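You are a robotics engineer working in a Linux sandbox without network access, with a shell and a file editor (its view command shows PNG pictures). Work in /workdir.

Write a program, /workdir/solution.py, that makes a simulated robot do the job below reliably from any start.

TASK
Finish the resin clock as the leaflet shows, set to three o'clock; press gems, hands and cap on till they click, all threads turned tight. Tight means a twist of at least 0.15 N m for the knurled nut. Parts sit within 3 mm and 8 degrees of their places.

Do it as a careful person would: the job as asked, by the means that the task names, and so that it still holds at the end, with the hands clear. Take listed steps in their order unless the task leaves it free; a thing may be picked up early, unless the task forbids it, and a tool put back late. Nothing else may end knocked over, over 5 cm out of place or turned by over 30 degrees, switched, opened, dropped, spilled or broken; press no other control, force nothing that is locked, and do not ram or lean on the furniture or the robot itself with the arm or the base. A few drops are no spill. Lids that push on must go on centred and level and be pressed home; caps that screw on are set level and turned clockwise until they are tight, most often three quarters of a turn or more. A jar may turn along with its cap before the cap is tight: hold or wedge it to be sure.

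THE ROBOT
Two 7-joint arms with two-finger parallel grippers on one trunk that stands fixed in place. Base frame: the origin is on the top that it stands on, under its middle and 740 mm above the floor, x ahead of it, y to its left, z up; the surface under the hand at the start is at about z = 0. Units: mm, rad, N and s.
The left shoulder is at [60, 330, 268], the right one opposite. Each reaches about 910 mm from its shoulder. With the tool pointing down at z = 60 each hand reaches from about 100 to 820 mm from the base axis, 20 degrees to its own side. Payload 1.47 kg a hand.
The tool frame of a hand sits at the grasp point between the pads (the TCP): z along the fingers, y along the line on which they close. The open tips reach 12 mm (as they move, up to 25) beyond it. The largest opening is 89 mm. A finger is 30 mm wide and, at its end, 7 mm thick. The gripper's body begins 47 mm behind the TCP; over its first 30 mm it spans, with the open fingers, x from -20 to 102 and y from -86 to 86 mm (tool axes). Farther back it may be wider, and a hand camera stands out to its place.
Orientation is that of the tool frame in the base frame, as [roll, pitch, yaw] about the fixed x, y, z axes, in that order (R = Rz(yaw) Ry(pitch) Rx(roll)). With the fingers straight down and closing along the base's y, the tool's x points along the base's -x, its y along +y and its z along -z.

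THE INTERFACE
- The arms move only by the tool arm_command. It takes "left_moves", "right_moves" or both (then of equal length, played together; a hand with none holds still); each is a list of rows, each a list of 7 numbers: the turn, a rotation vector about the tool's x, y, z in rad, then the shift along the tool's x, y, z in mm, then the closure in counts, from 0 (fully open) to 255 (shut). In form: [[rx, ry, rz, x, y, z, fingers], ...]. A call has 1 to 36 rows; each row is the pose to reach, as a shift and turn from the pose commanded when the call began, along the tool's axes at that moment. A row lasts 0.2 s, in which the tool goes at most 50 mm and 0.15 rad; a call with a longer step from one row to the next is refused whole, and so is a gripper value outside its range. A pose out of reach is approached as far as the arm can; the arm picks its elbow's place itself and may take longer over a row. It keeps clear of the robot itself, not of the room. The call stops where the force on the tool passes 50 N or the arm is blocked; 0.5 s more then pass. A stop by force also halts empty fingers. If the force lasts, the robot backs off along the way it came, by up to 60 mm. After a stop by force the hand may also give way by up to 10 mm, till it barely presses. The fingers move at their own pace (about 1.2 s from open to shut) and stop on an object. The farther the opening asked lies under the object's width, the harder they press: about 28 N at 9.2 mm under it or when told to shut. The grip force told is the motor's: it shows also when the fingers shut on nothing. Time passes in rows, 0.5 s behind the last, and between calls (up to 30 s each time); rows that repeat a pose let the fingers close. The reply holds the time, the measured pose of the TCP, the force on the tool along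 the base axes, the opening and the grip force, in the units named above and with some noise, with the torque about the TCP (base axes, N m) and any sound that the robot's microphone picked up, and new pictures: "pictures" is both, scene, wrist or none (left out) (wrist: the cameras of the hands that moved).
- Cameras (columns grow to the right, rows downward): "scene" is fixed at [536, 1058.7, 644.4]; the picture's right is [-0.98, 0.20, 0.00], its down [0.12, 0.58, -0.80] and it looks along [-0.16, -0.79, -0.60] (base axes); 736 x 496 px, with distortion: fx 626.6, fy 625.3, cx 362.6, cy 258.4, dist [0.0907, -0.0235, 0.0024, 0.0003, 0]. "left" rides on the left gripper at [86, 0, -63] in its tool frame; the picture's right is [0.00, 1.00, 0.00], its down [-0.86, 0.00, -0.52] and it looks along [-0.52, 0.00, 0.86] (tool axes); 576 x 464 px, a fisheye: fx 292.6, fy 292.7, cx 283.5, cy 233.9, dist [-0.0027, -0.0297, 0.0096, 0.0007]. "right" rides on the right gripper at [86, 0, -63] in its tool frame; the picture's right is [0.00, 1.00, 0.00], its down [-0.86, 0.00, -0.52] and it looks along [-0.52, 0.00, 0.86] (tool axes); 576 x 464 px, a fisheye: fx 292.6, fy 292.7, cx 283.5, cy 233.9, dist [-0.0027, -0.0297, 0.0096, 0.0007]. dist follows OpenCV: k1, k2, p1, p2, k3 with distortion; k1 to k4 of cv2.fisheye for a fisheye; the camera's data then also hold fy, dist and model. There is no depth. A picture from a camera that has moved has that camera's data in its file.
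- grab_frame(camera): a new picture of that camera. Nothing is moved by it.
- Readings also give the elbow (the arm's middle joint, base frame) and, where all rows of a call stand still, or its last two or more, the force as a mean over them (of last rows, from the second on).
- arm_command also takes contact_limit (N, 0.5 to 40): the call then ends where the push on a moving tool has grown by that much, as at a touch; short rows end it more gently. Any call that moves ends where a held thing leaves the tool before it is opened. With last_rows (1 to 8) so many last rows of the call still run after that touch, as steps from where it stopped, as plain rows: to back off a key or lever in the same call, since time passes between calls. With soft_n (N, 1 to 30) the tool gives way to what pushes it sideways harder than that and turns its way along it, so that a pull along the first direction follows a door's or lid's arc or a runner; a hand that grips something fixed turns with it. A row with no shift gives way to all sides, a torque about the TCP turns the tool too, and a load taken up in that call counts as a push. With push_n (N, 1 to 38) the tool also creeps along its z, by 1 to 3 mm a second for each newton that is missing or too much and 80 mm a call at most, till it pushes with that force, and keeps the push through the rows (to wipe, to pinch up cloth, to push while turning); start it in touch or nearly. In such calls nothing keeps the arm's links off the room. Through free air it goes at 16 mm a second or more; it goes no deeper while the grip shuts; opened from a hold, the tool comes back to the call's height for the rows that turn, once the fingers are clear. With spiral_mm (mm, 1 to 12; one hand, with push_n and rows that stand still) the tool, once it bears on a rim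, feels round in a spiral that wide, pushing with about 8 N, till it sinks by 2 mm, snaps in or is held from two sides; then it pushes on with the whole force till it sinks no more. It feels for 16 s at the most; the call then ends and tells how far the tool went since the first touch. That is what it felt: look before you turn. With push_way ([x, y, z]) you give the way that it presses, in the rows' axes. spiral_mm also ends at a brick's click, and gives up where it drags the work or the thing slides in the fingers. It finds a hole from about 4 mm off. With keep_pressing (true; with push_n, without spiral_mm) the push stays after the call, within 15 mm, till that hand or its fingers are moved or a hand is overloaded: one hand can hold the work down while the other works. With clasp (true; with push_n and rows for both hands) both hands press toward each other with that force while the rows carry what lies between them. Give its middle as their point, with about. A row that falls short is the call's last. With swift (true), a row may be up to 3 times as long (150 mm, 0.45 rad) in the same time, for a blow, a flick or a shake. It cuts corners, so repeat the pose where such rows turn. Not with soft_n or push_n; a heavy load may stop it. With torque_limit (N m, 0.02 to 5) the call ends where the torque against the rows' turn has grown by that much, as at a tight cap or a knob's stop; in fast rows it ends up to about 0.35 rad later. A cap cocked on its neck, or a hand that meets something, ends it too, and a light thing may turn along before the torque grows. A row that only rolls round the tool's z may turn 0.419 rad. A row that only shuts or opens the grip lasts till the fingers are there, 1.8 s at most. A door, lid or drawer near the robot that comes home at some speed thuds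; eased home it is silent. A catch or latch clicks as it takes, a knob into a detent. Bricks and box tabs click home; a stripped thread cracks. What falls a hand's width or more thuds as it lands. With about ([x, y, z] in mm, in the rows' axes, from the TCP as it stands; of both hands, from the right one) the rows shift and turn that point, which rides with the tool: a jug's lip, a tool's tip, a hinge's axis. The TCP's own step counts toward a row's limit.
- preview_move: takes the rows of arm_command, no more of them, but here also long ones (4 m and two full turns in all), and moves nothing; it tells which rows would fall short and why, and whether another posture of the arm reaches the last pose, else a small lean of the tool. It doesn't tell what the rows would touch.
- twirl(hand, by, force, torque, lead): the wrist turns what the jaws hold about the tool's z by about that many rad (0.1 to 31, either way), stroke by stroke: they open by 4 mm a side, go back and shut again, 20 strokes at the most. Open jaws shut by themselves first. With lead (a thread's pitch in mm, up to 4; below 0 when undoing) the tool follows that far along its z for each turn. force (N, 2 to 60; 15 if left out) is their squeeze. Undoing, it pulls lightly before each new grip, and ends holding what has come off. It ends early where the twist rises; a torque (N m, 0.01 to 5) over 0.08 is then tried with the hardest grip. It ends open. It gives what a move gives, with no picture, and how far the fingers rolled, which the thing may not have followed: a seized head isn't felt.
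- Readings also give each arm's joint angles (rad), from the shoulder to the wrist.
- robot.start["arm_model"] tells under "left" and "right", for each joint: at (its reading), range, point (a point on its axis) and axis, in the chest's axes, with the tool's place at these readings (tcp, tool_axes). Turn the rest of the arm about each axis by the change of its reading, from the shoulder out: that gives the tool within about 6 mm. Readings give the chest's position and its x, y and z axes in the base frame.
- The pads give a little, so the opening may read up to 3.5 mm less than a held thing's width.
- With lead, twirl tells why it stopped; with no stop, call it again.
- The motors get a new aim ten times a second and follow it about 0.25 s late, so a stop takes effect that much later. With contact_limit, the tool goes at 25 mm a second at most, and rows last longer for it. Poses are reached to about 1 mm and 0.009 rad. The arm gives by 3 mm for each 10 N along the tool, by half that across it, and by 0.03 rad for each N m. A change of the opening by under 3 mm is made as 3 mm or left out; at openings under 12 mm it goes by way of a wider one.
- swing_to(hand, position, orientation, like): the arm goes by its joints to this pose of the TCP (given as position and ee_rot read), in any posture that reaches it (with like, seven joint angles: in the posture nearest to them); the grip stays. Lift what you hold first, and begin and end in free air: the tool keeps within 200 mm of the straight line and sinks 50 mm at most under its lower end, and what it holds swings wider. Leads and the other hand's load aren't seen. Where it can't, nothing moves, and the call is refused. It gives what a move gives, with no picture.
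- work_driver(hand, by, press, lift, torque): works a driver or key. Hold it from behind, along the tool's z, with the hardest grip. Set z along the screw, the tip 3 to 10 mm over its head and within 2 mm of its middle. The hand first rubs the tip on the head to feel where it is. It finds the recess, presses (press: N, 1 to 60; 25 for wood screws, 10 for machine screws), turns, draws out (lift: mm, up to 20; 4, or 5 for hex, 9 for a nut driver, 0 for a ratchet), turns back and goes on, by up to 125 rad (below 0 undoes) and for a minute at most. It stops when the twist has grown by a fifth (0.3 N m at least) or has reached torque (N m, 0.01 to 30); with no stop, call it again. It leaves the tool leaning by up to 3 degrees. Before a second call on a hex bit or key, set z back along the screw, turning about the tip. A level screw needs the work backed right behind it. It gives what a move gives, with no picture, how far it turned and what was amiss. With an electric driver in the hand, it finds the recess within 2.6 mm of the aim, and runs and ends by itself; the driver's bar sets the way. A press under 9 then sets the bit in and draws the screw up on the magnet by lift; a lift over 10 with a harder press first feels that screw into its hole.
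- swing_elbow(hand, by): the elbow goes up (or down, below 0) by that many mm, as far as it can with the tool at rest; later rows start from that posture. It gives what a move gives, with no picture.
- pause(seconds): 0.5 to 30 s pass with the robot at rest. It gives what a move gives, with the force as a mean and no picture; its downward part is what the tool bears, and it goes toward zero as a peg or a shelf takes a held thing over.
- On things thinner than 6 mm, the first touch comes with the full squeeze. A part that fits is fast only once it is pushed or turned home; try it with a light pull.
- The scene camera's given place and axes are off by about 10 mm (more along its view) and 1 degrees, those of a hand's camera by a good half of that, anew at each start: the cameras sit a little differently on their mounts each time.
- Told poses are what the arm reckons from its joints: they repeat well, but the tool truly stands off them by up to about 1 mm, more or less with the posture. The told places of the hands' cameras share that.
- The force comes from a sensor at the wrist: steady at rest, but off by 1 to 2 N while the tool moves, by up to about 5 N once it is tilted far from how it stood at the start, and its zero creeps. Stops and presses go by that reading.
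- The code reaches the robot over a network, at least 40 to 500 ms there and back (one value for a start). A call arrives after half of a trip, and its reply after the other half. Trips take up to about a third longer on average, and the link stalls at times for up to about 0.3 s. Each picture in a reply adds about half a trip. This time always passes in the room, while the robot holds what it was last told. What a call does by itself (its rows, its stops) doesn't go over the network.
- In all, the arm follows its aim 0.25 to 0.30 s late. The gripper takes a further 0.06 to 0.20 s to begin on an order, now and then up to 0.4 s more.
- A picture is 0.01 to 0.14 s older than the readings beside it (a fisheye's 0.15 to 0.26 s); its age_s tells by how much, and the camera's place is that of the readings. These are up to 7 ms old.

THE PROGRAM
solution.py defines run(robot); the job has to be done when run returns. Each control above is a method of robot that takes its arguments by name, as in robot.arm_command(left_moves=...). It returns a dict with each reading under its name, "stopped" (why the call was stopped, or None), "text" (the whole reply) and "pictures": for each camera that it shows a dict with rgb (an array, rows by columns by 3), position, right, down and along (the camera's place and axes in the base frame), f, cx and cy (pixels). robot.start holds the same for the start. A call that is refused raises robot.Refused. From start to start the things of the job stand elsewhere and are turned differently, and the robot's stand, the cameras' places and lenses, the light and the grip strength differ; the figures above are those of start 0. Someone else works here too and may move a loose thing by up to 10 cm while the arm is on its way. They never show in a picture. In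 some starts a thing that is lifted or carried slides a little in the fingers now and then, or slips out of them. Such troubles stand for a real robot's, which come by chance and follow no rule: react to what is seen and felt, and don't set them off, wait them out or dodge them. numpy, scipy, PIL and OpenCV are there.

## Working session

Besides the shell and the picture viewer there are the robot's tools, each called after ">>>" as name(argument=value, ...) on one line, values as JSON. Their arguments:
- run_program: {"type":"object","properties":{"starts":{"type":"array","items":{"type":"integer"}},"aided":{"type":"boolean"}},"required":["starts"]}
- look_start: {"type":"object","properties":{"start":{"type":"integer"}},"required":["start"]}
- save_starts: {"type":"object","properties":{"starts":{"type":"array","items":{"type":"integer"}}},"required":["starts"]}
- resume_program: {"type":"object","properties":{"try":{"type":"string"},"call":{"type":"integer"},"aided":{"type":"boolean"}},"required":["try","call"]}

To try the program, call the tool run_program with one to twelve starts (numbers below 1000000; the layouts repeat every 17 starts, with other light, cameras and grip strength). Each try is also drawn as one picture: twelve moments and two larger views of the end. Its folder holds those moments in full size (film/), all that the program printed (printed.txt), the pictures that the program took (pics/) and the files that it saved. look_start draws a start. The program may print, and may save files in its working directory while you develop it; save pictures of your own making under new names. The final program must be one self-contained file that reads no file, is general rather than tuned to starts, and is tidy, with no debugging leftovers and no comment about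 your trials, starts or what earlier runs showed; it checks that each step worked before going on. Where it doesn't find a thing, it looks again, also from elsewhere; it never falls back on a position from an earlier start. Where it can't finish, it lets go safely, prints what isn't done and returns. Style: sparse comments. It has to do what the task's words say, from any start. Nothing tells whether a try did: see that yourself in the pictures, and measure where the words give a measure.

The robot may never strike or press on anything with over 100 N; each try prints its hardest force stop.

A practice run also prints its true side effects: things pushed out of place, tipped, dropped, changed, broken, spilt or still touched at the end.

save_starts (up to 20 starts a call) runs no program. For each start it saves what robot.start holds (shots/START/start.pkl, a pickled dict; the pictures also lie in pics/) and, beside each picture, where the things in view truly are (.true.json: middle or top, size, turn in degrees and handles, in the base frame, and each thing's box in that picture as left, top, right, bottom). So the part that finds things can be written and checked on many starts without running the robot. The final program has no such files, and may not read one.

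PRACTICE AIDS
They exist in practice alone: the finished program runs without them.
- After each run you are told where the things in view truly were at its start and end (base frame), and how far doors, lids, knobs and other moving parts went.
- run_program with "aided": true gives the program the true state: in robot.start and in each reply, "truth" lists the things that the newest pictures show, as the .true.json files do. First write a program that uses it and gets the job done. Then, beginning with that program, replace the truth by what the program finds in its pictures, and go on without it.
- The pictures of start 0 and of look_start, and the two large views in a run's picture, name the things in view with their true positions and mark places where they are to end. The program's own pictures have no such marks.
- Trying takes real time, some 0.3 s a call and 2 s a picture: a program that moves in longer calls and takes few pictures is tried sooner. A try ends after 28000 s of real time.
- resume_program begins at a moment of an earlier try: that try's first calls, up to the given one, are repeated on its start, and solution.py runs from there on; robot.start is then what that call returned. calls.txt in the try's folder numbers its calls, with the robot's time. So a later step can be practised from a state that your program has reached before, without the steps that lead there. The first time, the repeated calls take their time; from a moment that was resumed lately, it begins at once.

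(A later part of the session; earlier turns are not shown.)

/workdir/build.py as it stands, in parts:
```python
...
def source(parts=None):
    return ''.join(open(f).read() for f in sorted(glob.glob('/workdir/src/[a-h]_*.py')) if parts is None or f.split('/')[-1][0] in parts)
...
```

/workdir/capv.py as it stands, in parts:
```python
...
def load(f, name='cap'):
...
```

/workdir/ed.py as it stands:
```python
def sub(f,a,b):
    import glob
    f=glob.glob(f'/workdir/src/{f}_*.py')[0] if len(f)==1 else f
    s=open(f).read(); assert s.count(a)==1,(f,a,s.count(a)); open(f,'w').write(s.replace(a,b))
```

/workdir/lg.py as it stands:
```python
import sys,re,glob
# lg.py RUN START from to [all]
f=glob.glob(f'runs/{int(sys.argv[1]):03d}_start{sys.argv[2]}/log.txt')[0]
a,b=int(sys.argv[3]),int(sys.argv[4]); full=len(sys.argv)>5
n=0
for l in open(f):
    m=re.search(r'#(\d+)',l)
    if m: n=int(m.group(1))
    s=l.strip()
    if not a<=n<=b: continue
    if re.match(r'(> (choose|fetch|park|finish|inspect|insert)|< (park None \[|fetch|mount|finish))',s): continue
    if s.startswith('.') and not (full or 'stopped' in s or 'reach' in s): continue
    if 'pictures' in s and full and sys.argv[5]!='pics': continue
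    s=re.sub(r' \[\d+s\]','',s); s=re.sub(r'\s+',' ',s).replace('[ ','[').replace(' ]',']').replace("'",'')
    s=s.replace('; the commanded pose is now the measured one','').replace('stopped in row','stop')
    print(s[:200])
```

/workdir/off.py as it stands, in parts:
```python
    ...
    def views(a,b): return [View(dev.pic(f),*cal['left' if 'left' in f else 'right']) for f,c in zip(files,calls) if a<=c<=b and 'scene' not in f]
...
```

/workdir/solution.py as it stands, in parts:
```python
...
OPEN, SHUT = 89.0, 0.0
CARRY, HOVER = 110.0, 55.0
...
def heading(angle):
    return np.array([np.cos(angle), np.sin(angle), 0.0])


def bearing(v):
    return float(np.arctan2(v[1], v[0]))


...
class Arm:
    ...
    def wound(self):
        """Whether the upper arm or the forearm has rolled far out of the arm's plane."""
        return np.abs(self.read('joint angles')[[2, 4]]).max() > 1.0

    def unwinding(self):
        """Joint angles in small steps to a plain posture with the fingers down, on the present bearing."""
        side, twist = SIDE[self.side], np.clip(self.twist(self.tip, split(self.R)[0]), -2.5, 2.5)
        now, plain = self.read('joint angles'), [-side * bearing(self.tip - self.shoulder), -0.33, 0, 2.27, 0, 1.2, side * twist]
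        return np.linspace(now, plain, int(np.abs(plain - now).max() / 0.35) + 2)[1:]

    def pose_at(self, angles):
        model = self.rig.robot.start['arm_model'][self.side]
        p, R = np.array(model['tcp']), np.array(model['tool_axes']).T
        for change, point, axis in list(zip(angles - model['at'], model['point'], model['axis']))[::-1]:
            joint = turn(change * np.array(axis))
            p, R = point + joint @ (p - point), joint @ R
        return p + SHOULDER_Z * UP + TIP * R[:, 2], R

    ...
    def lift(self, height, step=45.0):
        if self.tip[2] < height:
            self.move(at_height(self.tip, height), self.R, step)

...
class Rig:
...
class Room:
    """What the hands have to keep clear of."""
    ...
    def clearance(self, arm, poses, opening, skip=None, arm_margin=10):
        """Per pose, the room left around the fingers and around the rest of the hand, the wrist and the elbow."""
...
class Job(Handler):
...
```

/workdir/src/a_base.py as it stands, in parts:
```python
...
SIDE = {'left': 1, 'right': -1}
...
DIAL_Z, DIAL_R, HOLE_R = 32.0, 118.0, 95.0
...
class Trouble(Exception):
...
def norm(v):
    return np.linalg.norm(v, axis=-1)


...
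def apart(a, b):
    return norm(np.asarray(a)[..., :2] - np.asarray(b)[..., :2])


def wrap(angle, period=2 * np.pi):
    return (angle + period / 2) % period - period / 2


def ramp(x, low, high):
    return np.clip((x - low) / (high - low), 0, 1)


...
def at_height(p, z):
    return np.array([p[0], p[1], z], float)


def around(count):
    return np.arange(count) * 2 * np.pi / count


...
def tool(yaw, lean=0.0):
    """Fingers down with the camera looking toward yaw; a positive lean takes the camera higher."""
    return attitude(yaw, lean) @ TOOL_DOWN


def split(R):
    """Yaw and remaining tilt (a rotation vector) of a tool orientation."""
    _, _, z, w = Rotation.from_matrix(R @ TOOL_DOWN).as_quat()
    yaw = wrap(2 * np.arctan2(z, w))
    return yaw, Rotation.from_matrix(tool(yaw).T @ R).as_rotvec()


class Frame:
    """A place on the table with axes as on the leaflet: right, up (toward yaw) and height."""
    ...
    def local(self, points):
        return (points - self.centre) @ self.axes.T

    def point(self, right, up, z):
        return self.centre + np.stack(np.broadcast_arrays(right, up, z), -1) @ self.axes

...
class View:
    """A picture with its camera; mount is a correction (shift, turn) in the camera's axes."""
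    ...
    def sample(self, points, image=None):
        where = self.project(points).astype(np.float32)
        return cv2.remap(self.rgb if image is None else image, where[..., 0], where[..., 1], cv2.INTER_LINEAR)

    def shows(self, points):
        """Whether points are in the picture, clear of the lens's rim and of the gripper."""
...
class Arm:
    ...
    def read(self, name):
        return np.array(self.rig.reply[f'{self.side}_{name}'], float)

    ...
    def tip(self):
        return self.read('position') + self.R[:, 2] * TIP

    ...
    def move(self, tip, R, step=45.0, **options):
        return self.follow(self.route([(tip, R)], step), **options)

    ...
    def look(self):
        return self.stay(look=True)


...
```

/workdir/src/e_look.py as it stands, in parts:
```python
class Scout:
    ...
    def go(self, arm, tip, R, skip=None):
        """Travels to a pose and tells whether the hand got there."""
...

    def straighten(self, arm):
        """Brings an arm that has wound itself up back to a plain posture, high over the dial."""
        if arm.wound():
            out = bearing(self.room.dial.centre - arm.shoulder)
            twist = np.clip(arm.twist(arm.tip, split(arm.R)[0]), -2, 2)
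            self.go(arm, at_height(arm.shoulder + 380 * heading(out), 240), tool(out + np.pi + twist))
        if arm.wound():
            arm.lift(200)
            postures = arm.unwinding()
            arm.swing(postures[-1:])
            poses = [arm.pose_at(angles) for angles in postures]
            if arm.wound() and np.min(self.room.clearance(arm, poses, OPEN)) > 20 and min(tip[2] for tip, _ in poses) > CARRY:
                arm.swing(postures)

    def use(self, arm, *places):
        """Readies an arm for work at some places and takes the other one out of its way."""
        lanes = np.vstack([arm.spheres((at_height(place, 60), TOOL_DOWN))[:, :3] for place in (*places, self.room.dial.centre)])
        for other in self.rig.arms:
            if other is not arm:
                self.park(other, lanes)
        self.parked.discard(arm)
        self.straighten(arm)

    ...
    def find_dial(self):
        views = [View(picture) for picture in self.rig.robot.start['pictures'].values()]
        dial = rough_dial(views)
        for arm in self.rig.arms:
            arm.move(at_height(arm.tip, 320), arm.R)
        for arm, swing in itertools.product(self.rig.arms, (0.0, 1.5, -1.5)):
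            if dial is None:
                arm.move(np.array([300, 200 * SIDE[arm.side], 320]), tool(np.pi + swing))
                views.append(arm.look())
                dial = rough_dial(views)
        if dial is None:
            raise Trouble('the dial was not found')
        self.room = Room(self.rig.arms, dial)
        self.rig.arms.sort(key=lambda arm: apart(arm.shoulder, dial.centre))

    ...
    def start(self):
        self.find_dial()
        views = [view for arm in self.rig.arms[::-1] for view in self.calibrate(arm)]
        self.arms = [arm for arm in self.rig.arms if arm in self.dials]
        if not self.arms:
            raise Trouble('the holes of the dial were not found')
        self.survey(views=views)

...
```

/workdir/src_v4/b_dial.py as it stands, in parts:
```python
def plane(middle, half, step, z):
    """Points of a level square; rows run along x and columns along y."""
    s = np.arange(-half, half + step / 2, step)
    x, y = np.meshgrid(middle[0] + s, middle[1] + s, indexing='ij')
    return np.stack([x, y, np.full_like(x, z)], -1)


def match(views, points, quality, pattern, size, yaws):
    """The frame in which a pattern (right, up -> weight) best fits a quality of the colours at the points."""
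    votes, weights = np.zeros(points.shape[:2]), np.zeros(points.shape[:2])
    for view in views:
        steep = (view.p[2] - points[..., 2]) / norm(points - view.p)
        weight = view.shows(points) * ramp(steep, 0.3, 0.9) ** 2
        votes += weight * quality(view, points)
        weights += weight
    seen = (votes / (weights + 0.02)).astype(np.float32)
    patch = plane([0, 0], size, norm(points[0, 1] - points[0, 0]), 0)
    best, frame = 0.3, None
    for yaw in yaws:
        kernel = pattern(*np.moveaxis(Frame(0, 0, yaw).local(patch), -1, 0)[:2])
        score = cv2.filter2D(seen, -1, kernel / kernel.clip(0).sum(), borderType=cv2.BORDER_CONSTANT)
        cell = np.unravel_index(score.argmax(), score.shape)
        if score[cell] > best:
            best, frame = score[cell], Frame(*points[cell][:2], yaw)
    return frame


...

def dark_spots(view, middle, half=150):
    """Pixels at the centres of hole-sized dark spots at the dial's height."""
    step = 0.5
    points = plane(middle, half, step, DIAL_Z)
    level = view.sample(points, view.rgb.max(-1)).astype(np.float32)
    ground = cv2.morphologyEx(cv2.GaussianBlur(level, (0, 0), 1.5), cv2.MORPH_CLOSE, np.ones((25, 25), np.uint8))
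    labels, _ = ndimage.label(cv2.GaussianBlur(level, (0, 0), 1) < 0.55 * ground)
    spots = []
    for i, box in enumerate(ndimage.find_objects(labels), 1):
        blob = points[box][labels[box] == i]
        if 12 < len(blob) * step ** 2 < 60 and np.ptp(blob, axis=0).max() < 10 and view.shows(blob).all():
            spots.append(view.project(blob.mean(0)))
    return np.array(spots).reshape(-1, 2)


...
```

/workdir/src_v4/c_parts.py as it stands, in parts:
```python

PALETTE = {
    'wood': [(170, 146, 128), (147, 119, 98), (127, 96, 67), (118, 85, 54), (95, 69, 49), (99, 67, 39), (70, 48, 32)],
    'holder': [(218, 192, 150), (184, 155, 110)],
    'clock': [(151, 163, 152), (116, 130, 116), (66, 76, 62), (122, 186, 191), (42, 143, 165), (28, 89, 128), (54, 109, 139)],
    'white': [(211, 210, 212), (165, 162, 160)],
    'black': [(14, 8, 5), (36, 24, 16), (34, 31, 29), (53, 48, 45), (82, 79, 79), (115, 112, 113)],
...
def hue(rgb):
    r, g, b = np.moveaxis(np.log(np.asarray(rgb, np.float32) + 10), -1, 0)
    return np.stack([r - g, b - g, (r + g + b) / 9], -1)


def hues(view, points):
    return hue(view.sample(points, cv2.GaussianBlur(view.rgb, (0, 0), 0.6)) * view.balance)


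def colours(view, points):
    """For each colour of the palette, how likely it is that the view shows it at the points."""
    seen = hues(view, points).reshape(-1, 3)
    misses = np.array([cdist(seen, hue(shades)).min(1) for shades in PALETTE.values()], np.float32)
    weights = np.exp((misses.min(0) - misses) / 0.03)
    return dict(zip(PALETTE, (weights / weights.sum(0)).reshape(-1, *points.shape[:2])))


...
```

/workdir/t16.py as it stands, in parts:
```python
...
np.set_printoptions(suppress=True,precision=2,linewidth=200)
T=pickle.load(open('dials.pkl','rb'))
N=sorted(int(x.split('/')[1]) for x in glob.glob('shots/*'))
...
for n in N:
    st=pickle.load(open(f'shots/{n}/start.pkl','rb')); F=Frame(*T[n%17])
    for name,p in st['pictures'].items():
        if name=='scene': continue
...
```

```bash
cd /workdir; python3 - <<'EOF'
from ed import sub
s=open('src/b_dial.py').read()
a=s.index("def match("); b=s.index("def dark_spots")
pal=s[s.index("PALETTE = {"):] if "PALETTE = {" in s else None
print(pal is None, s.count('def colours'), open('src/c_parts.py').read().count('PALETTE = {'))
EOF
cat > t17.py <<'EOF'
import glob,pickle,json,re,numpy as np,build,sys,time
src=build.source().replace("""    'clock': [(151, 163, 152), (116, 130, 116), (66, 76, 62), (122, 186, 191), (42, 143, 165), (28, 89, 128), (54, 109, 139)],""","""    'plate': [(151, 163, 152), (116, 130, 116), (66, 76, 62)],
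    'sea': [(122, 186, 191), (42, 143, 165), (28, 89, 128), (54, 109, 139)],""")
exec(src)
np.set_printoptions(suppress=True,precision=2,linewidth=200)
T=pickle.load(open('dials.pkl','rb'))
N=sorted(int(x.split('/')[1]) for x in glob.glob('shots/*'))
def cast(picture):
    seen = hue(picture['rgb'][::12, ::12]).reshape(-1, 3)
    seen, shades = seen[seen[:, 2] > 1.3, :2], hue([PALETTE['wood'][3], PALETTE['white'][0]])[:, :2]
    red, blue = min(itertools.product(np.linspace(-0.3, 0.3, 21), repeat=2),
                    key=lambda shift: np.minimum(cdist(seen + shift, shades).min(1), 0.12).sum())
    return np.exp([red, 0, blue])
maps={}
for n in N:
    st=pickle.load(open(f'shots/{n}/start.pkl','rb')); F=Frame(*T[n%17])
    points=plane([400, 0], 700, 5.0, DIAL_Z); out=[]
    for name,p in st['pictures'].items():
        v=View(p,balance=cast(p)); P=plane(F.point(-35,60,0),15,3.,32)
        sky=np.median(hues(v,P).reshape(-1,3),0); raw=np.median(hues(View(p),P).reshape(-1,3),0)
        if name!='scene' and v.shows(P).all() and (np.abs(sky[:2]).max()>0.07 or np.abs(raw[:2]).max()>0.1): print(n,name,raw,sky)
        sh=colours(v,points)
        steep = (v.p[2] - points[..., 2]) / norm(points - v.p)
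        out.append((np.float16(np.dstack([sh['sea'],sh['white'],sh['plate'],sh['wood']+sh['holder']])), np.float16(v.shows(points)*steep)))
    maps[n]=out
pickle.dump(maps,open('/tmp/maps.pkl','wb'))
EOF
python3 t17.py
```

```text
True 0 1
0 left [ 0.06 -0.05  1.78] [-0.2   0.23  1.78]
16 left [ 0.03 -0.11  1.79] [-0.03  0.04  1.8 ]
32 left [-0.04  0.04  1.83] [-0.21  0.22  1.83]
66 left [-0.01 -0.02  1.8 ] [ 0.08 -0.13  1.8 ]
117 left [-0.05  0.02  1.83] [ 0.1  -0.18  1.82]
151 left [-0.   -0.01  1.82] [ 0.08 -0.16  1.82]
202 left [-0.01 -0.02  1.8 ] [-0.21  0.24  1.81]
236 right [-0.02 -0.02  1.86] [-0.04  0.07  1.86]
287 left [-0.04  0.    1.82] [-0.21  0.24  1.83]
304 left [ 0.01 -0.01  1.8 ] [ 0.07 -0.16  1.79]
338 left [ 0.02 -0.03  1.78] [ 0.08 -0.15  1.78]
355 left [-0.03 -0.    1.82] [-0.23  0.23  1.82]
400 left [-0.14  0.07  1.8 ] [-0.02  0.04  1.81]
406 left [-0.1   0.03  1.75] [-0.21  0.23  1.76]
422 right [-0.11  0.04  1.78] [-0.03  0.04  1.79]
425 left [ 0.01 -0.03  1.78] [ 0.07 -0.15  1.77]
440 left [ 0.   -0.02  1.82] [ 0.06 -0.14  1.82]
449 left [-0.06  0.02  1.81] [-0.21  0.22  1.81]
459 left [-0.    0.    1.86] [ 0.08 -0.17  1.85]
460 left [-0.1  -0.01  1.82] [-0.05  0.05  1.84]
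466 left [-0.1   0.02  1.8 ] [ 0.07 -0.15  1.8 ]
468 left [-0.01 -0.04  1.8 ] [-0.04  0.07  1.81]
483 left [-0.02 -0.01  1.81] [-0.19  0.22  1.82]
504 left [ 0.07 -0.1   1.76] [-0.02  0.04  1.77]
506 left [-0.04 -0.    1.8 ] [-0.21  0.23  1.81]
508 right [ 0.11 -0.08  1.8 ] [-0.03  0.03  1.8 ]
511 left [-0.15  0.03  1.84] [-0.04  0.03  1.85]
516 right [-0.14  0.03  1.75] [-0.03  0.03  1.76]
527 left [-0.07  0.02  1.84] [ 0.07 -0.15  1.84]
530 right [ 0.   -0.02  1.86] [0.   0.07 1.87]
534 left [-0.01 -0.03  1.79] [-0.21  0.23  1.8 ]
551 left [ 0.   -0.    1.85] [-0.23  0.23  1.85]
556 right [-0.14  0.07  1.8 ] [-0.03  0.02  1.8 ]
557 right [ 0.01 -0.04  1.81] [-0.05  0.07  1.82]
559 left [0.01 0.01 1.78] [ 0.07 -0.16  1.77]
```

```bash
cd /workdir; cat > t17.py <<'EOF'
import glob,pickle,json,re,numpy as np,build,sys,time
exec(build.source())
N=sorted(int(x.split('/')[1]) for x in glob.glob('shots/*'))
maps={}
for n in N:
    st=pickle.load(open(f'shots/{n}/start.pkl','rb'))
    points=plane([400, 0], 700, 5.0, DIAL_Z); out=[]
    for name,p in st['pictures'].items():
        v=View(p)
        steep = (v.p[2] - points[..., 2]) / norm(points - v.p)
        out.append((np.float16(hues(v,points)), np.float16(v.shows(points)*steep)))
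    maps[n]=out
pickle.dump(maps,open('/tmp/maps.pkl','wb'))
T=pickle.load(open('dials.pkl','rb'))
acc=0;W=0
for n in N:
    F=Frame(*T[n%17]); P=F.point(*np.meshgrid(np.arange(-250,251,2.),np.arange(250,-251,-2.)),32)
    st=pickle.load(open(f'shots/{n}/start.pkl','rb'))
    for name,p in st['pictures'].items():
        v=View(p); w=v.shows(P)*(name!='scene'); acc=acc+v.sample(P)*w[...,None].astype(float); W=W+w
cv2.imwrite('v/avg.png',cv2.resize(np.uint8(acc/(W[...,None]+1e-6))[...,::-1],None,fx=2,fy=2))
EOF
python3 t17.py; ls -la /tmp/maps.pkl
```

```text
-rw-r--r-- 1 agent agent 373385814 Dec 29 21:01 /tmp/maps.pkl
```

View /workdir/v/avg.png

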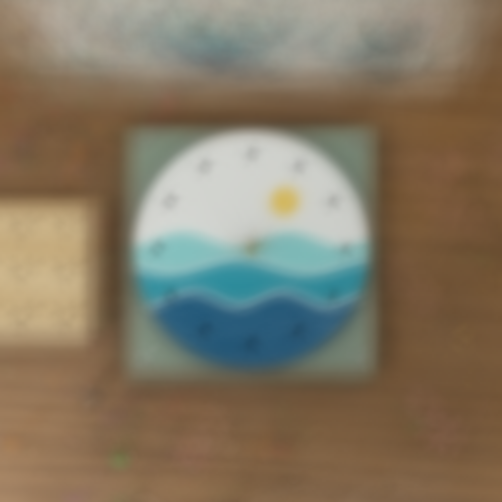

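```bash
cd /workdir; cat > t18.py <<'EOF'
import glob,pickle,json,re,numpy as np,build,sys,time
exec(build.source())
np.set_printoptions(suppress=True,precision=2,linewidth=200)
T=pickle.load(open('dials.pkl','rb')); maps=pickle.load(open('/tmp/maps.pkl','rb'))
points=plane([400, 0], 700, 5.0, DIAL_Z)[40:240,30:250]
def q1(h):
    w=h[...,0]-h[...,1]
    return (ramp(-w,0.2,0.6)*1.0-ramp(w,0.2,0.45))[...,None]
def p1(right,up):
    r=np.hypot(right,up); sq=np.maximum(abs(right),abs(up))
    k=np.select([(r<DIAL_R)&(up<-15), sq<125, sq<160],[1.,0.,-1.],0)
    return k[...,None]
def q2(h):
    w=h[...,0]-h[...,1]; sea=ramp(-w,0.2,0.5); wood=ramp(w,0.2,0.45)
    return np.dstack([sea,1-sea-wood,wood])
def p2(right,up):
    r=np.hypot(right,up); sq=np.maximum(abs(right),abs(up))
    zones=np.select([(r<DIAL_R)&(up<-15),(r<DIAL_R)&(up<10), sq<125, sq<160],[0,1,2,3],4)
    return np.array([[2,-0.3,-1.5],[1,0.3,-1.5],[-1.5,0.7,-1.5],[-1.5,-0.7,0.7],[0,0,0]])[zones]
def run(q,p,only=None,eps=0.02):
    patch=plane([0,0],230,5.,0); yaws=around(36)
    K=[np.float32(p(*np.moveaxis(Frame(0,0,y).local(patch),-1,0)[:2])) for y in yaws]
    K=[k/k.max(-1).clip(0).sum() for k in K]
    out=[]
    for n,vs in maps.items():
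        votes=0;W=0
        for i,(h,st) in enumerate(vs):
            if only and i not in only: continue
            w=ramp(np.float32(st[40:240,30:250]),0.3,0.9)**2; votes=votes+w[...,None]*q(np.float32(h[40:240,30:250])); W=W+w
        seen=np.float32(votes/(W[...,None]+eps))
        S=np.array([sum(cv2.filter2D(seen[...,c],-1,k[...,c],borderType=cv2.BORDER_CONSTANT) for c in range(k.shape[-1])) for k in K])
        t=T[n%17]; good=(apart(points,t)<40)[None]&(np.abs(wrap(yaws-t[2]))<0.4)[:,None,None]
        far=(apart(points,t)>70)[None]|(np.abs(wrap(yaws-t[2]))>0.8)[:,None,None]
        i=np.unravel_index(S.argmax(),S.shape)
        out.append((n,S[good].max(),S[far].max(),apart(points[i[1:]],t),abs(np.degrees(wrap(yaws[i[0]]-t[2])))))
    o=np.array(out); print('true',np.percentile(o[:,1],[0,2,10,50]),'false',np.percentile(o[:,2],[50,90,98,100]),'pos',np.percentile(o[:,3],[50,90,98,100]),'yaw',np.percentile(o[:,4],[50,90,98,100]))
    print(o[np.argsort(o[:,1]-o[:,2])[:5]])
if __name__=='__main__':
    t=time.time(); run(q2,p2); print(time.time()-t)
EOF
python3 t18.py
```

```text
true [0.33 0.46 0.57 0.66] false [0.37 0.42 0.45 0.47] pos [ 7.07 15.81 22.38 35.  ] yaw [5. 5. 5. 5.]
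[[355.     0.43   0.33   5.     5.  ]
 [270.     0.44   0.33   5.     5.  ]
 [ 49.     0.33   0.19   5.     5.  ]
 [ 66.     0.54   0.4    5.     5.  ]
 [542.     0.54   0.37  11.18   5.  ]]
44.58731293678284
```

```bash
cd /workdir; cat > t19.py <<'EOF'
from t18 import *
def mk(W,outer=160):
    def p(right,up):
        r=np.hypot(right,up); sq=np.maximum(abs(right),abs(up))
        zones=np.select([(r<DIAL_R)&(up<-15),(r<DIAL_R)&(up<10), sq<125, sq<outer],[0,1,2,3],4)
        return np.array(W+[[0,0,0]],float)[zones]
    return p
for name,p,eps in [('a',mk([[3,-1,-3],[1,0,-3],[-3,1,-2],[-2,-1,0.5]]),0.02),
               ('b',mk([[3,-0.5,-3],[1,0,-3],[-4,0.7,-3],[-3,-1,0.3]]),0.02),
               ('c',mk([[3,-0.5,-3],[1,0,-3],[-4,1,-2],[-3,-1,0.5]],150),0.02)]:
    print(name); run(q2,p,eps=eps)
EOF
python3 t19.py
```

```text
a
true [0.2  0.4  0.51 0.61] false [0.2  0.24 0.27 0.28] pos [ 7.07 15.81 22.38 30.41] yaw [5. 5. 5. 5.]
[[ 49.     0.2    0.09   5.     5.  ]
 [355.     0.39   0.24   5.     5.  ]
 [511.     0.32   0.15   3.54   0.  ]
 [270.     0.42   0.23   5.     5.  ]
 [ 66.     0.51   0.28   5.     5.  ]]
b
true [0.06 0.32 0.42 0.54] false [0.09 0.14 0.21 0.28] pos [ 7.07 15.81 22.38 30.41] yaw [5. 5. 5. 5.]
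[[ 49.     0.06  -0.02   5.     5.  ]
 [355.     0.32   0.21   5.     5.  ]
 [270.     0.34   0.21   5.     5.  ]
 [511.     0.24   0.07   3.54   0.  ]
 [492.     0.24   0.05  11.18   0.  ]]
c
true [0.22 0.41 0.52 0.61] false [0.18 0.23 0.28 0.36] pos [ 7.07 15.81 22.38 30.41] yaw [5. 5. 5. 5.]
[[355.     0.39   0.26   5.     5.  ]
 [ 49.     0.22   0.09   5.     5.  ]
 [270.     0.42   0.26   5.     5.  ]
 [511.     0.36   0.17   3.54   0.  ]
 [492.     0.37   0.15  11.18   0.  ]]
```

```bash
cd /workdir; python3 - <<'EOF'
from ed import sub
s=open('src/b_dial.py').read()
a=s.index("def match("); b=s.index("def dark_spots")
s=s[:a]+'''def match(views, points, quality, pattern, size, yaws, least=0.3):
    """The frame in which a pattern (right, up -> weights) best fits qualities of the colours at the points."""
    votes, weights = 0, 0.02
    for view in views:
        steep = (view.p[2] - points[..., 2]) / norm(points - view.p)
        weight = np.atleast_3d(view.shows(points) * ramp(steep, 0.3, 0.9) ** 2)
        votes, weights = votes + weight * np.atleast_3d(quality(view, points)), weights + weight
    seen = cv2.split(np.float32(votes / weights))
    patch = plane([0, 0], size, norm(points[0, 1] - points[0, 0]), 0)
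    best, frame = least, None
    for yaw in yaws:
        kernel = np.atleast_3d(pattern(*np.moveaxis(Frame(0, 0, yaw).local(patch), -1, 0)[:2]))
        score = sum(cv2.filter2D(layer, -1, weight, borderType=cv2.BORDER_CONSTANT)
                    for layer, weight in zip(seen, cv2.split(kernel / kernel.max(-1).clip(0).sum())))
        cell = np.unravel_index(score.argmax(), score.shape)
        if score[cell] > best:
            best, frame = score[cell], Frame(*points[cell][:2], yaw)
    return frame


def rough_dial(views):
    """Matches the dial's sea and shallows, its pale sky and plate, and the wood around them."""
    def blue_pale_warm(view, points):
        warmth = hues(view, points) @ [1, -1, 0]
        blue, warm = ramp(-warmth, 0.2, 0.5), ramp(warmth, 0.2, 0.45)
        return np.dstack([blue, 1 - blue - warm, warm])

    def dial(right, up):
        disc, square = np.hypot(right, up) < DIAL_R, np.maximum(np.abs(right), np.abs(up))
        zones = np.dstack([disc & (up < -15), disc & (up < 10), square < 125, square < 160, square > 0]).argmax(-1)
        return np.array([(3, -1, -3), (1, 0, -3), (-3, 1, -2), (-2, -1, 0.5), (0, 0, 0)])[zones]

    return match(views, plane([400, 0], 700, 5.0, DIAL_Z), blue_pale_warm, dial, 230, around(72), 0.36)


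'''+s[b:]
open('src/b_dial.py','w').write(s)
sub('e','''        views = [View(picture) for picture in self.rig.robot.start['pictures'].values()]
        dial = rough_dial(views)
        for arm in self.rig.arms:
            arm.move(at_height(arm.tip, 320), arm.R)
        for arm, swing in itertools.product(self.rig.arms, (0.0, 1.5, -1.5)):
            if dial is None:
                arm.move(np.array([300, 200 * SIDE[arm.side], 320]), tool(np.pi + swing))
                views.append(arm.look())
                dial = rough_dial(views)
        if dial is None:
''','''        dial, views = rough_dial([View(picture) for picture in self.rig.robot.start['pictures'].values()]), []
        for arm in self.rig.arms:
            arm.move(at_height(arm.tip, 320), arm.R)
        for swing in (0.0, 1.5, -1.5):
            if dial is None:
                for arm in sorted(self.rig.arms, key=lambda arm: SIDE[arm.side] * arm.tip[1]):
                    arm.move(np.array([330, 240 * SIDE[arm.side], 320]), tool(np.pi + swing * SIDE[arm.side]))
                    views.append(arm.look())
                dial = rough_dial(views)
        if dial is None:
''')
EOF
cat > t20.py <<'EOF'
import glob,pickle,json,re,numpy as np,build,sys,time
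exec(build.source())
np.set_printoptions(suppress=True,precision=1,linewidth=200)
T=pickle.load(open('dials.pkl','rb')); E=[]; t0=time.time()
for n in sorted(int(x.split('/')[1]) for x in glob.glob('shots/*')):
    if n<int(sys.argv[1]): continue
    st=pickle.load(open(f'shots/{n}/start.pkl','rb')); t=T[n%17]
    d=rough_dial([View(p) for p in st['pictures'].values()])
    if d is None: print(n,None); continue
    E.append((apart(d.centre,t),abs(np.degrees(wrap(d.yaw-t[2])))))
    if E[-1][0]>25 or E[-1][1]>6: print(n,E[-1])
print(len(E),np.percentile(E,[50,90,99,100],0).T,time.time()-t0)
for L,t in T.items(): print(Frame(*t).local(np.array([[330,240,0],[330,-240,0]]))[:,1].max().round(),end=' ')
EOF
python3 t20.py 0
```

```text
49 None
409 (np.float64(27.613402542968153), np.float64(0.0))
495 (np.float64(30.0), np.float64(0.0))
511 None
529 (np.float64(30.4138126514911), np.float64(0.0))
195 [[ 7.1 15.8 27.8 30.4]
 [ 0.   0.   5.   5. ]] 132.06025958061218
247.0 18.0 -25.0 -30.0 247.0 -30.0 -25.0 244.0 244.0 293.0 293.0 25.0 293.0 247.0 -25.0 247.0 -25.0 
```

```bash
cd /workdir; python3 - <<'EOF'
from ed import sub
sub('e',"np.array([330, 240 * SIDE[arm.side], 320])","np.array([300, 200 * SIDE[arm.side], 320])")
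sub('e','''            if not path or self.rig.reply['stopped']:
                break
''','''            if not path:
                break
            if self.rig.reply['stopped']:
                self.bumps += 'force on the tool passed' in self.rig.reply['text']
                if self.bumps > 3:
                    raise Trouble('the hands keep meeting things that they should clear')
                break
''')
sub('e',"self.parked, self.dials = set(), {}","self.parked, self.dials, self.bumps = set(), {}, 0")
EOF
grep -n "swing \|still wound" runs/045_start44/log.txt | cut -c1-200; grep -n "< insert False" runs/045_start45/log.txt; grep -h -o "stopped in row[^;(]*([a-z ]*): [^0-9;]*" runs/045_start*/log.txt | sed 's/row [0-9]*//' | sort | uniq -c
```

```text
117:  < choose <grip black gem yaw 165 lean 0.00 swing 0.00 depth 2.0 tip [ 271.  -365.8   10.5] open 34> [235s]
118:  > take #85 r <grip black gem yaw 165 lean 0.00 swing 0.00 depth 2.0 tip [ 271.  -365.8   10.5] open 34>
179:  < choose <grip black gem yaw 240 lean -0.20 swing 0.00 depth 2.0 tip [  93.8 -170.6   10.5] open 34> [293s]
180:  > take #121 r <grip black gem yaw 240 lean -0.20 swing 0.00 depth 2.0 tip [  93.8 -170.6   10.5] open 34>
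242:  < choose <grip black gem yaw 0 lean 0.00 swing 0.00 depth 2.0 tip [233.7 109.9  10.5] open 34> [357s]
243:  > take #158 r <grip black gem yaw 0 lean 0.00 swing 0.00 depth 2.0 tip [233.7 109.9  10.5] open 34>
271:  < choose <grip black gem yaw 120 lean 0.00 swing 0.00 depth 2.0 tip [193.9 -65.1  16.5] open 34> [395s]
272:  > take #176 r <grip black gem yaw 120 lean 0.00 swing 0.00 depth 2.0 tip [193.9 -65.1  16.5] open 34>
340:  < choose <grip black gem yaw 247 lean 0.93 swing -1.57 depth 0.2 tip [297.1 181.5  13.2] open 34> [467s]
341:  > take #218 r <grip black gem yaw 247 lean 0.93 swing -1.57 depth 0.2 tip [297.1 181.5  13.2] open 34>
353:    ! swing [ 0.3 -0.3  0.   2.3  0.   1.2 -0. ] True
354:    ! still wound
387:  ! swing [ 0.3 -0.3  0.   2.3  0.   1.2  0.7] False
400:  < choose <grip black gem yaw 135 lean 1.05 swing -1.57 depth 0.7 tip [ 396.1 -650.4   14.2] open 34> [535s]
401:  > take #252 r <grip black gem yaw 135 lean 1.05 swing -1.57 depth 0.7 tip [ 396.1 -650.4   14.2] open 34>
420:    ! swing [ 0.3 -0.3  0.   2.3  0.   1.2  0. ] True
429:    ! swing [ 0.3 -0.3  0.   2.3  0.   1.2  0. ] False
448:  < choose <grip black gem yaw 121 lean 0.93 swing -1.57 depth 0.4 tip [ 410.9 -675.7   13.2] open 34> [591s]
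449:  > take #287 r <grip black gem yaw 121 lean 0.93 swing -1.57 depth 0.4 tip [ 410.9 -675.7   13.2] open 34>
480:  < choose <grip black gem yaw 150 lean 0.00 swing 0.00 depth 2.0 tip [ 409.4 -671.8   10.5] open 34> [628s]
481:  > take #308 r <grip black gem yaw 150 lean 0.00 swing 0.00 depth 2.0 tip [ 409.4 -671.8   10.5] open 34>
546:  < choose <grip red gem yaw 120 lean 0.00 swing 0.00 depth 2.0 tip [394.6  65.8  10.5] open 30> [688s]
547:  > take #348 r <grip red gem yaw 120 lean 0.00 swing 0.00 depth 2.0 tip [394.6  65.8  10.5] open 30>
598:  < choose <grip red gem yaw 0 lean 0.00 swing 0.00 depth 2.0 tip [314.8  85.2  10.5] open 30> [737s]
599:  > take #379 r <grip red gem yaw 0 lean 0.00 swing 0.00 depth 2.0 tip [314.8  85.2  10.5] open 30>
657:  < choose <grip orange gem yaw 165 lean 0.00 swing 0.00 depth 2.0 tip [353.3 -21.9  10.5] open 30> [792s]
658:  > take #412 r <grip orange gem yaw 165 lean 0.00 swing 0.00 depth 2.0 tip [353.3 -21.9  10.5] open 30>
706:  < choose <grip orange gem yaw 15 lean 0.20 swing 0.00 depth 2.0 tip [ 69.7 106.9  10.5] open 30> [839s]
707:  > take #438 r <grip orange gem yaw 15 lean 0.20 swing 0.00 depth 2.0 tip [ 69.7 106.9  10.5] open 30>
764:  < choose <grip purple gem yaw 0 lean 0.00 swing 0.00 depth 2.0 tip [279.8  22.   10.5] open 30> [899s]
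765:  > take #470 r <grip purple gem yaw 0 lean 0.00 swing 0.00 depth 2.0 tip [279.8  22.   10.5] open 30>
815:  < choose <grip purple gem yaw 0 lean 0.00 swing 0.00 depth 2.0 tip [310.1 -33.8  10.5] open 30> [949s]
816:  > take #500 r <grip purple gem yaw 0 lean 0.00 swing 0.00 depth 2.0 tip [310.1 -33.8  10.5] open 30>
882:  < choose <grip green gem yaw 240 lean -0.40 swing 0.00 depth 2.0 tip [ 183.5 -251.1   10.7] open 30> [1014s]
883:  > take #541 r <grip green gem yaw 240 lean -0.40 swing 0.00 depth 2.0 tip [ 183.5 -251.1   10.7] open 30>
941:  < choose <grip green gem yaw 135 lean 0.00 swing 0.00 depth 2.0 tip [ 258.9 -126.6   10.5] open 30> [1071s]
942:  > take #574 r <grip green gem yaw 135 lean 0.00 swing 0.00 depth 2.0 tip [ 258.9 -126.6   10.5] open 30>
1007:  < choose <grip rosette yaw 22 lean 0.00 swing 0.00 depth 2.5 tip [ 504.7 -558.4    1.5] open 55> [1135s]
1008:  > take #614 r <grip rosette yaw 22 lean 0.00 swing 0.00 depth 2.5 tip [ 504.7 -558.4    1.5] open 55>
1051:  < choose <grip nut yaw 30 lean 0.00 swing 0.00 depth 1.2 tip [ 607.8 -469.     3.3] open 36> [1183s]
1052:  > take #639 r <grip nut yaw 30 lean 0.00 swing 0.00 depth 1.2 tip [ 607.8 -469.     3.3] open 36>
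1128:  < choose <grip hour hand yaw 245 lean 0.00 swing 0.00 depth 2.0 tip [ 710.9 -505.1    2.5] open 28> [1480s]
1129:  > take #693 r <grip hour hand yaw 245 lean 0.00 swing 0.00 depth 2.0 tip [ 710.9 -505.1    2.5] open 28>
1183:  < choose <grip minute hand yaw 328 lean 0.00 swing 0.00 depth 2.0 tip [ 645.7 -321.1    2.5] open 28> [1534s]
1184:  > take #724 r <grip minute hand yaw 328 lean 0.00 swing 0.00 depth 2.0 tip [ 645.7 -321.1    2.5] open 28>
1261:  < choose <grip cap yaw 30 lean 0.00 swing 0.00 depth 3.5 tip [ 523.4 -437.1    2.5] open 26> [1616s]
1262:  > take #773 r <grip cap yaw 30 lean 0.00 swing 0.00 depth 3.5 tip [ 523.4 -437.1    2.5] open 26>
658:  < insert False [833s]
670:  < insert False [842s]
      1 stopped in  (left hand): it sank and bears again, or is held from two sides
      1 stopped in  (right hand): it sank and bears again, or is held from two sides
     31 stopped in  (right hand): the force on the tool passed its limit at 
      7 stopped in  (right hand): the held thing left the tool
```

```bash
cd /workdir; python3 lg.py 45 44 196 262 all | cut -c1-190| head -70; echo; sed -n 640,680p runs/045_start45/log.txt | sed 's/  */ /g' | cut -c1-220
```

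```text
< inspect <black gem [308.7 -286.6 36.5] yaw 225 tilt 0 fl 24 m 0.00 s 0 mg 0>
truth [(black gem, [309.0, -286.0, 36.0], 42.0, 0)]
> press #196 r black gem at 6 [309.1 -286.5 37.1]
. #197 404 r [309. -286.2 57.] F [0.4 0. -0.3] g 0.0
. #198 407 r {contact_limit: 4.0} [308.5 -286.3 46.] F [-0.2 -0.2 0.7] g 0.0 TOUCH
. #199 408 r {push_n: 14} [308.9 -286.4 45.7] F [-4.7 -0.1 13.7] g 0.0
. #200 410 r {push_n: 22} [308.6 -286.5 44.5] F [-11.1 -2.1 23.4] g 0.0 heard: snap
. #201 411 r [308.5 -286.6 45.5] F [-0.1 -0.1 -0.3] g 0.0
. #202 412 r [308.5 -286.6 45.5] F [-0.1 -0.1 -0.2] g 30.0
. #203 414 r [308.4 -286.6 75.7] F [0.1 -0.1 -0.2] g 30.0
< press True
. #204 415 r [307.3 -286. 106.6] F [0.1 -0.2 -0.4] g 30.0
< inspect <black gem [308.6 -286.5 36.5] yaw 225 tilt 0 fl 24 m 0.00 s 0 mg 0>
truth [(black gem, [309.0, -286.0, 35.0], 42.0, 0)]
. #206 420 r [300.3 -22.1 108.6] F [0.1 0. -0.1] g 88.4
. #207 423 r [295.5 158.6 64.9] F [0.1 -0.1 -0.1] g 88.4
> examine #208 r <black gem [294.9 175.2 12.5] yaw 0 tilt 0 fl 0 m 0.83 s 241 mg 535>
. #209 427 r [249.7 0.3 110.1] F [0.1 -0.3 0.] g 88.4
. #210 430 r [250. -0.4 110.2] F [0.1 0.1 -0.3] g 88.4
. #211 433 r [249.9 0.6 110.4] F [0. 0. -0.3] g 88.4
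. #212 436 r [250.1 -0.6 108.9] F [-0.1 0. -0.1] g 88.4
. #213 438 r [279.7 170.2 66.] F [0.1 -0.2 0.] g 88.4
. #215 443 r [250.6 0.1 110.1] F [-0.1 -0.1 -0.1] g 88.4
. #216 446 r [249.8 -1.1 110.4] F [0.1 -0.1 -0.1] g 88.4
. #217 448 r [295. 146.8 59.] F [-0.2 -0.2 0.6] g 88.4 q [1.1 0.3 0. 2.3 1.3 0.2 -1.6]
< examine <black gem [295.7 178. 8.5] yaw 0 tilt 180 fl 0 m 0.87 s 286 mg 97>
truth [(black gem, [296.0, 178.0, 11.0], 87.0, 180)]
! no reach [298.6 180.9 14.2] 13: the arm would meet the robots body; short by 11.0 mm and 0.0 rad; another posture of the arm reaches the
< choose <grip black gem yaw 247 lean 0.93 swing -1.57 depth 0.2 tip [297.1 181.5 13.2] open 34>
> take #218 r <grip black gem yaw 247 lean 0.93 swing -1.57 depth 0.2 tip [297.1 181.5 13.2] open 34>
. #219 453 r [280.4 140. 46.2] F [-0.1 -0.3 0.2] g 34.3 q [1.4 0.3 -0.3 2.4 3. 0.5 -3.] e75
. #221 456 r {contact_limit: 8} [292.5 170. 23.] F [0. -0.4 0.4] g 34.3 q [1.5 0.4 -0.4 2.3 3. 0.5 -2.9] e79
. #222 459 r {contact_limit: 5} [297.2 182.2 13.2] F [-0.1 -0.2 0.3] g 34.3 q [1.8 0.6 -0.7 2.3 2.9 0.5 -2.6] e114
. #223 460 r [297.2 182.1 13.1] F [0. -0.2 0.2] g 22.1 q [1.8 0.6 -0.6 2.3 2.9 0.5 -2.6] e112
. #224 462 r [297.5 181.1 37.9] F [-0.1 -0.3 0.1] g 22.1 q [1.8 0.5 -0.7 2.3 2.8 0.5 -2.6] e103
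< take True
> set_down #224 r
. #225 466 r [383.1 -93.9 201.5] F [0. -0.1 -0.2] g 22.1 q [2.5 -0.7 -1.3 2.1 2.2 -1.2 -2.2] e251
. #226 468 r swing_elbow {by: 200} [383. -93.3 202.1] F [-0.1 -0.5 -0.3] g 22.1 q [2.4 -0.2 -1.6 2. 2.9 -0.9 -2.9] e155
. #227 469 r [418. -204.2 239.9] F [-0.2 -0.3 -0.4] g 22.1 q [2.5 -0.5 -1.7 1.7 2.6 -1.4 -2.6] e212
! swing [0.3 -0.3 0. 2.3 0. 1.2 -0.] True
! still wound
! no reach [413.9 -676. 10.] 10: joint 6, 7 at its end (1 is at the shoulder); short by 22.0 mm and 0.052 rad; another posture of the arm
! no reach [412.2 -677.7 10.] 13: joint 5, 6 at its end (1 is at the shoulder); short by 11.0 mm and 0.035 rad; another posture of the arm
! no reach [448.9 -606. 10.] 10: joint 6, 7 at its end (1 is at the shoulder); short by 13.0 mm and 0.035 rad; another posture of the arm
! no reach [412.2 -642.7 10.] 14: joint 5, 6 at its end (1 is at the shoulder); short by 23.0 mm and 0.07 rad; another posture of the arm r
! no reach [372.6 -599.6 10.] 8: joint 6, 7 at its end (1 is at the shoulder); short by 16.0 mm and 0.07 rad; another posture of the arm re
! no reach [413.9 -641. 10.] 11: joint 6, 7 at its end (1 is at the shoulder); short by 40.0 mm and 0.087 rad; another posture of the arm
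. #228 473 r [394.3 -321.3 202.1] F [-0.2 -0.2 0.1] g 22.1 q [2. -0.5 -1.8 1.9 2.8 -1.3 -2.] e203
. #229 474 r swing_elbow {by: 200} [394.3 -321.7 202.] F [0.2 -0.1 -0.2] g 22.1 q [2.2 -0.3 -2.1 1.9 3. -1.2 -2.2] e176
. #230 477 r [368.8 -440.2 161.9] F [-0.3 0.1 0.] g 22.1 q [1.3 -0.5 -1.6 2.1 2.9 -1. -1.4] e223
. #231 478 r swing_elbow {by: 200} [368.7 -440.5 162.1] F [0.1 -0.1 -0.2] g 22.1 q [1.3 -0.5 -1.7 2.1 3. -1. -1.5] e210
. #232 481 r [341.7 -568.5 119.9] F [-0.1 -0.4 -0.1] g 22.1 q [0.4 -0.5 -1.2 2.5 2.7 -0.4 -0.2] e185
. #233 482 r swing_elbow {by: 200} [342.2 -569. 120.5] F [-0.2 -0.4 0.2] g 22.1 q [0.4 -0.5 -1.2 2.5 2.8 -0.4 -0.4] e181
. #234 484 r [334.9 -601.3 30.6] F [0.5 -0.7 -0.1] g 0.0 q [0.6 -0. -1.3 2.7 2.5 0.2 0.4] heard: thud stop 5 (right hand): the held thing left the tool
> recover #234 r
> search #234 r [334.9 -601.3 30.6]
. #235 487 r [334.5 -601. 209.9] F [0. -0.2 0.] g 88.1 q [1.4 -0.6 -1.7 1.8 2.5 -1.3 -0.2] e224
! no reach [334.9 -601.3 210.] 28: joint 6, 7 at its end (1 is at the shoulder); short by 2.0 mm and 0.14 rad; another posture of the arm re
! no reach [334.9 -539.2 200.6] 15: joint 6, 7 at its end (1 is at the shoulder); short by 2.0 mm and 0.157 rad; another posture of the arm r
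. #237 491 r [335. -647.3 203.4] F [0.1 -0.5 0.2] g 88.1 q [1.4 -1. -1.5 1.6 2.3 -1.6 -1.3] e275
. #238 493 r swing_elbow {by: 200} [335.5 -647. 202.9] F [-0.1 0.1 0.2] g 88.1 q [1.7 -0.6 -2.4 1.5 3. -1.3 -1.9] e180
. #239 494 r [334.6 -663. 201.2] F [0. -0.1 -0.3] g 88.1 q [1.7 -0.8 -2.2 1.2 2.7 -1.6 -2.2] e204
< search None
< recover None
< set_down None
. #241 499 r [410.9 -241.6 236.4] F [0.3 0.3 0.] g 88.1 q [2.3 -0.4 -1.7 1.8 2.7 -1.3 -2.] e199
. #242 501 r swing_elbow {by: 200} [410.7 -241.9 236.7] F [-0.1 0. 0.] g 88.1 q [2.5 -0.2 -2.1 1.8 2.9 -1.3 -2.2] e170
. #243 502 r [418.7 -203.2 239.6] F [-0.3 -0.1 -0.4] g 88.1 q [2.6 -0.4 -2. 1.7 2.8 -1.3 -2.1] e180
. #244 508 r swing_to {position: [416.8412251865822, -203.85660379343878, 264.2111551517278], orientation: [-3.140630547966209, -0.0010682479766339625, -0.3418643008625273], like: [0.3398894

 . #412 935 l {'contact_limit': 8} [ 85.3 -94.7 26.2] F [ 0.1 0. -0.1] g 29.6 q [ 0.7 0.4 0.8 2.2 -0.4 0.9 0.5] e85
 . #413 938 l {'contact_limit': 5} [ 83.1 -91.2 10.2] F [ 0.2 -0.1 0. ] g 29.6 q [ 0.7 0.5 0.8 2.2 -0.4 0.8 0.5] e90
 . #414 939 l [ 83.3 -91.6 10.4] F [ 0.3 0.2 -0.3] g 18.0 q [ 0.7 0.5 0.8 2.2 -0.4 0.8 0.5] e90
 . #415 941 l [ 83.8 -91.4 35.2] F [ 0.2 -0.1 -0.2] g 18.0 q [ 0.7 0.4 0.8 2.2 -0.3 0.9 0.4] e81
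 < take True [823s]
< fetch l [823s]
> mount #415 l orange gem at 4
 > find_hole #415 l 4 
 . #416 943 l [ 135.5 -172.3 110.4] F [-0.1 0.2 -0.1] g 18.0 q [ 0.7 0.5 0.8 1.8 -0.2 1.2 0.7] e75 left hand out of reach, approached as far as the arm can: row 6 (row 6: the arm would meet the other arm; short by 7.0 mm
 . #417 944 l swing_elbow {'by': 200} [ 135.7 -171.8 110.1] F [ 0.2 0.1 -0.1] g 18.0
 . #418 946 l [ 135.6 -171.9 110.1] F [0.3 0. 0. ] g 18.0 left hand out of reach, approached as far as the arm can: row 2 (row 2: the arm would meet the other arm; short by 23.0 mm and 0.122 rad)
 . #419 947 l swing_elbow {'by': 200} [ 135.6 -171.9 110.2] F [ 0.2 -0.1 -0.2] g 18.0
 < find_hole [ 261.3 -301.7 32. ] [829s]
 > insert #419 l orange gem at 4 [ 260.7 -301.7 34.4] 
 . #420 948 l [ 137.1 -173.5 110.2] F [-0.2 0. -0.2] g 18.0 left hand out of reach, approached as far as the arm can: row 2 (row 2: the arm would meet the other arm; short by 24.0 mm and 0.122 rad)
 . #421 949 l swing_elbow {'by': 200} [ 137.1 -173.4 110.2] F [ 0. 0.1 -0.3] g 18.0
 . #422 951 l [ 137.1 -173.4 110.2] F [ 0. 0. -0.2] g 18.0 left hand out of reach, approached as far as the arm can: row 2 (row 2: the arm would meet the other arm; short by 26.0 mm and 0.122 rad)
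 . #423 952 l swing_elbow {'by': 200} [ 137. -173.4 110.2] F [-0.1 0. -0.3] g 18.0
 < insert False [833s]
 > find_hole #423 l 4 
 . #424 953 l [ 137.1 -173.4 110.2] F [ 0. 0.1 -0.2] g 18.0 left hand out of reach, approached as far as the arm can: row 2 (row 2: the arm would meet the other arm; short by 23.0 mm and 0.122 rad)
 . #425 954 l swing_elbow {'by': 200} [ 137.1 -173.4 110.2] F [-0.1 0.1 -0.3] g 18.0
 . #426 955 l [ 137.1 -173.4 110.2] F [ 0. 0.2 -0.4] g 18.0 left hand out of reach, approached as far as the arm can: row 2 (row 2: the arm would meet the other arm; short by 23.0 mm and 0.122 rad)
 . #427 956 l swing_elbow {'by': 200} [ 137.1 -173.4 110.2] F [ 0.1 0.1 -0.3] g 18.0
 < find_hole [ 261.3 -301.7 32. ] [838s]
 > insert #427 l orange gem at 4 [ 260.7 -301.7 34.4] 
 . #428 958 l [ 137.1 -173.4 110.2] F [ 0. 0.2 -0.3] g 18.0 left hand out of reach, approached as far as the arm can: row 2 (row 2: the arm would meet the other arm; short by 26.0 mm and 0.122 rad)
 . #429 959 l swing_elbow {'by': 200} [ 137. -173.4 110.2] F [ 0.1 0.2 -0.3] g 18.0
 . #430 960 l [ 137.1 -173.4 110.2] F [-0.1 0. -0.3] g 18.0 left hand out of reach, approached as far as the arm can: row 2 (row 2: the arm would meet the other arm; short by 25.0 mm and 0.122 rad)
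 . #431 961 l swing_elbow {'by': 200} [ 137.1 -173.4 110.2] F [ 0. 0.1 -0.2] g 18.0
 < insert False [842s]
 > set_down #431 l
 . #432 965 l [337.9 63.4 108.8] F [ 0.3 -0.3 -0.4] g 18.0
 . #433 968 l [484.6 235.9 31.5] F [-0.3 0.1 -0.4] g 18.0
 . #434 969 l [484.3 233.6 15.9] F [ 0.3 0.1 -0.1] g 18.0
 . #435 970 l [484.3 233.6 15.8] F [ 0.7 0.1 -0.2] g 18.0
 . #436 971 l [485.2 235.3 16.9] F [ 0.4 0.2 -0.5] g 18.0
 . #437 972 l [484. 234.5 15.8] F [ 0.3 -0.1 -0.3] g 18.0
 . #438 975 l {'contact_limit': 2.5} [485. 234.9 10.3] F [0.2 0.1 0.1] g 18.0 TOUCH
 . #439 976 l [485. 234.9 10.2] F [ 0.3 -0.1 -0.2] g 31.6
 . #440 978 l [484.6 240.8 39.4] F [ 0.2 0.2 -0.4] g 31.9
```

```bash
cd /workdir; python3 - <<'EOF'
from ed import sub
sub('a','''    def unwinding(self):
        """Joint angles in small steps to a plain posture with the fingers down, on the present bearing."""''','''    def unwinding(self, bend=0.0):
        """Joint angles in small steps to a plain posture with the fingers down; the elbow bends more on the way."""''')
sub('a','''        return np.linspace(now, plain, int(np.abs(plain - now).max() / 0.35) + 2)[1:]
''','''        postures = np.linspace(now, plain, int(np.abs(plain - now).max() / 0.35) + 2)
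        postures[:, 3] += bend * np.sin(np.linspace(0, np.pi, len(postures)))
        return postures[1:]
''')
s=open('src/e_look.py').read()
a=s.index("    def straighten("); b=s.index("    def use(")
s=s[:a]+'''    def straighten(self, arm):
        """Brings an arm that has wound itself up back to a plain posture, high over the dial."""
        def room(postures):
            poses = [arm.pose_at(angles) for angles in postures]
            return min(np.min(self.room.clearance(arm, poses, OPEN)), *(tip[2] - CARRY for tip, _ in poses))

        if arm.wound():
            out = bearing(self.room.dial.centre - arm.shoulder)
            twist = np.clip(arm.twist(arm.tip, split(arm.R)[0]), -2, 2)
            self.go(arm, at_height(arm.shoulder + 380 * heading(out), 240), tool(out + np.pi + twist))
        if arm.wound():
            arm.lift(200)
            arm.swing(arm.unwinding()[-1:])
            way = max((arm.unwinding(bend) for bend in (0.0, 0.3, -0.3, 0.6)), key=room)
            if arm.wound() and room(way) > 15:
                arm.swing(way)

'''+s[b:]
open('src/e_look.py','w').write(s)
EOF
cat > exp_sw.py <<'EOF'

def _run(robot):
    job = Job(Rig(robot)); arm = job.rig.arms[1]
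    job.room = Room(job.rig.arms, Frame(375, -220, np.pi / 4))
    for bend in (0, 0.3, -0.3, 0.6):
        poses = [arm.pose_at(q) for q in arm.unwinding(bend)]
        print(bend, np.min(job.room.clearance(arm, poses, OPEN), 0), [round(p[2]) for p, _ in poses])
    job.straighten(arm)
    print(arm.read('joint angles'), arm.tip, arm.gap)
EOF
python3 build.py debug; cat exp_sw.py >> solution.py; grep -n "swing_elbow" runs/045_start44/calls.txt | head -12;  sed -n 262,275p runs/045_start44/calls.txt
```

```text
6:6 9.3 s swing_elbow
26:26 45.4 s swing_elbow
28:28 47.6 s swing_elbow
30:30 52.0 s swing_elbow
56:56 91.0 s swing_elbow
58:58 95.3 s swing_elbow
86:86 142.4 s swing_elbow
97:97 186.4 s swing_elbow
269:269 467.6 s swing_elbow
279:279 474.1 s swing_elbow
281:281 478.1 s swing_elbow
283:283 482.2 s swing_elbow
262 453.1 s arm_command
263 453.9 s arm_command
264 456.2 s arm_command
265 459.1 s arm_command
266 460.5 s arm_command
267 461.9 s arm_command
268 466.1 s arm_command
269 467.6 s swing_elbow
270 469.2 s arm_command
271 469.4 s preview_move
272 469.4 s preview_move
273 469.5 s preview_move
274 469.6 s preview_move
275 469.7 s preview_move
```

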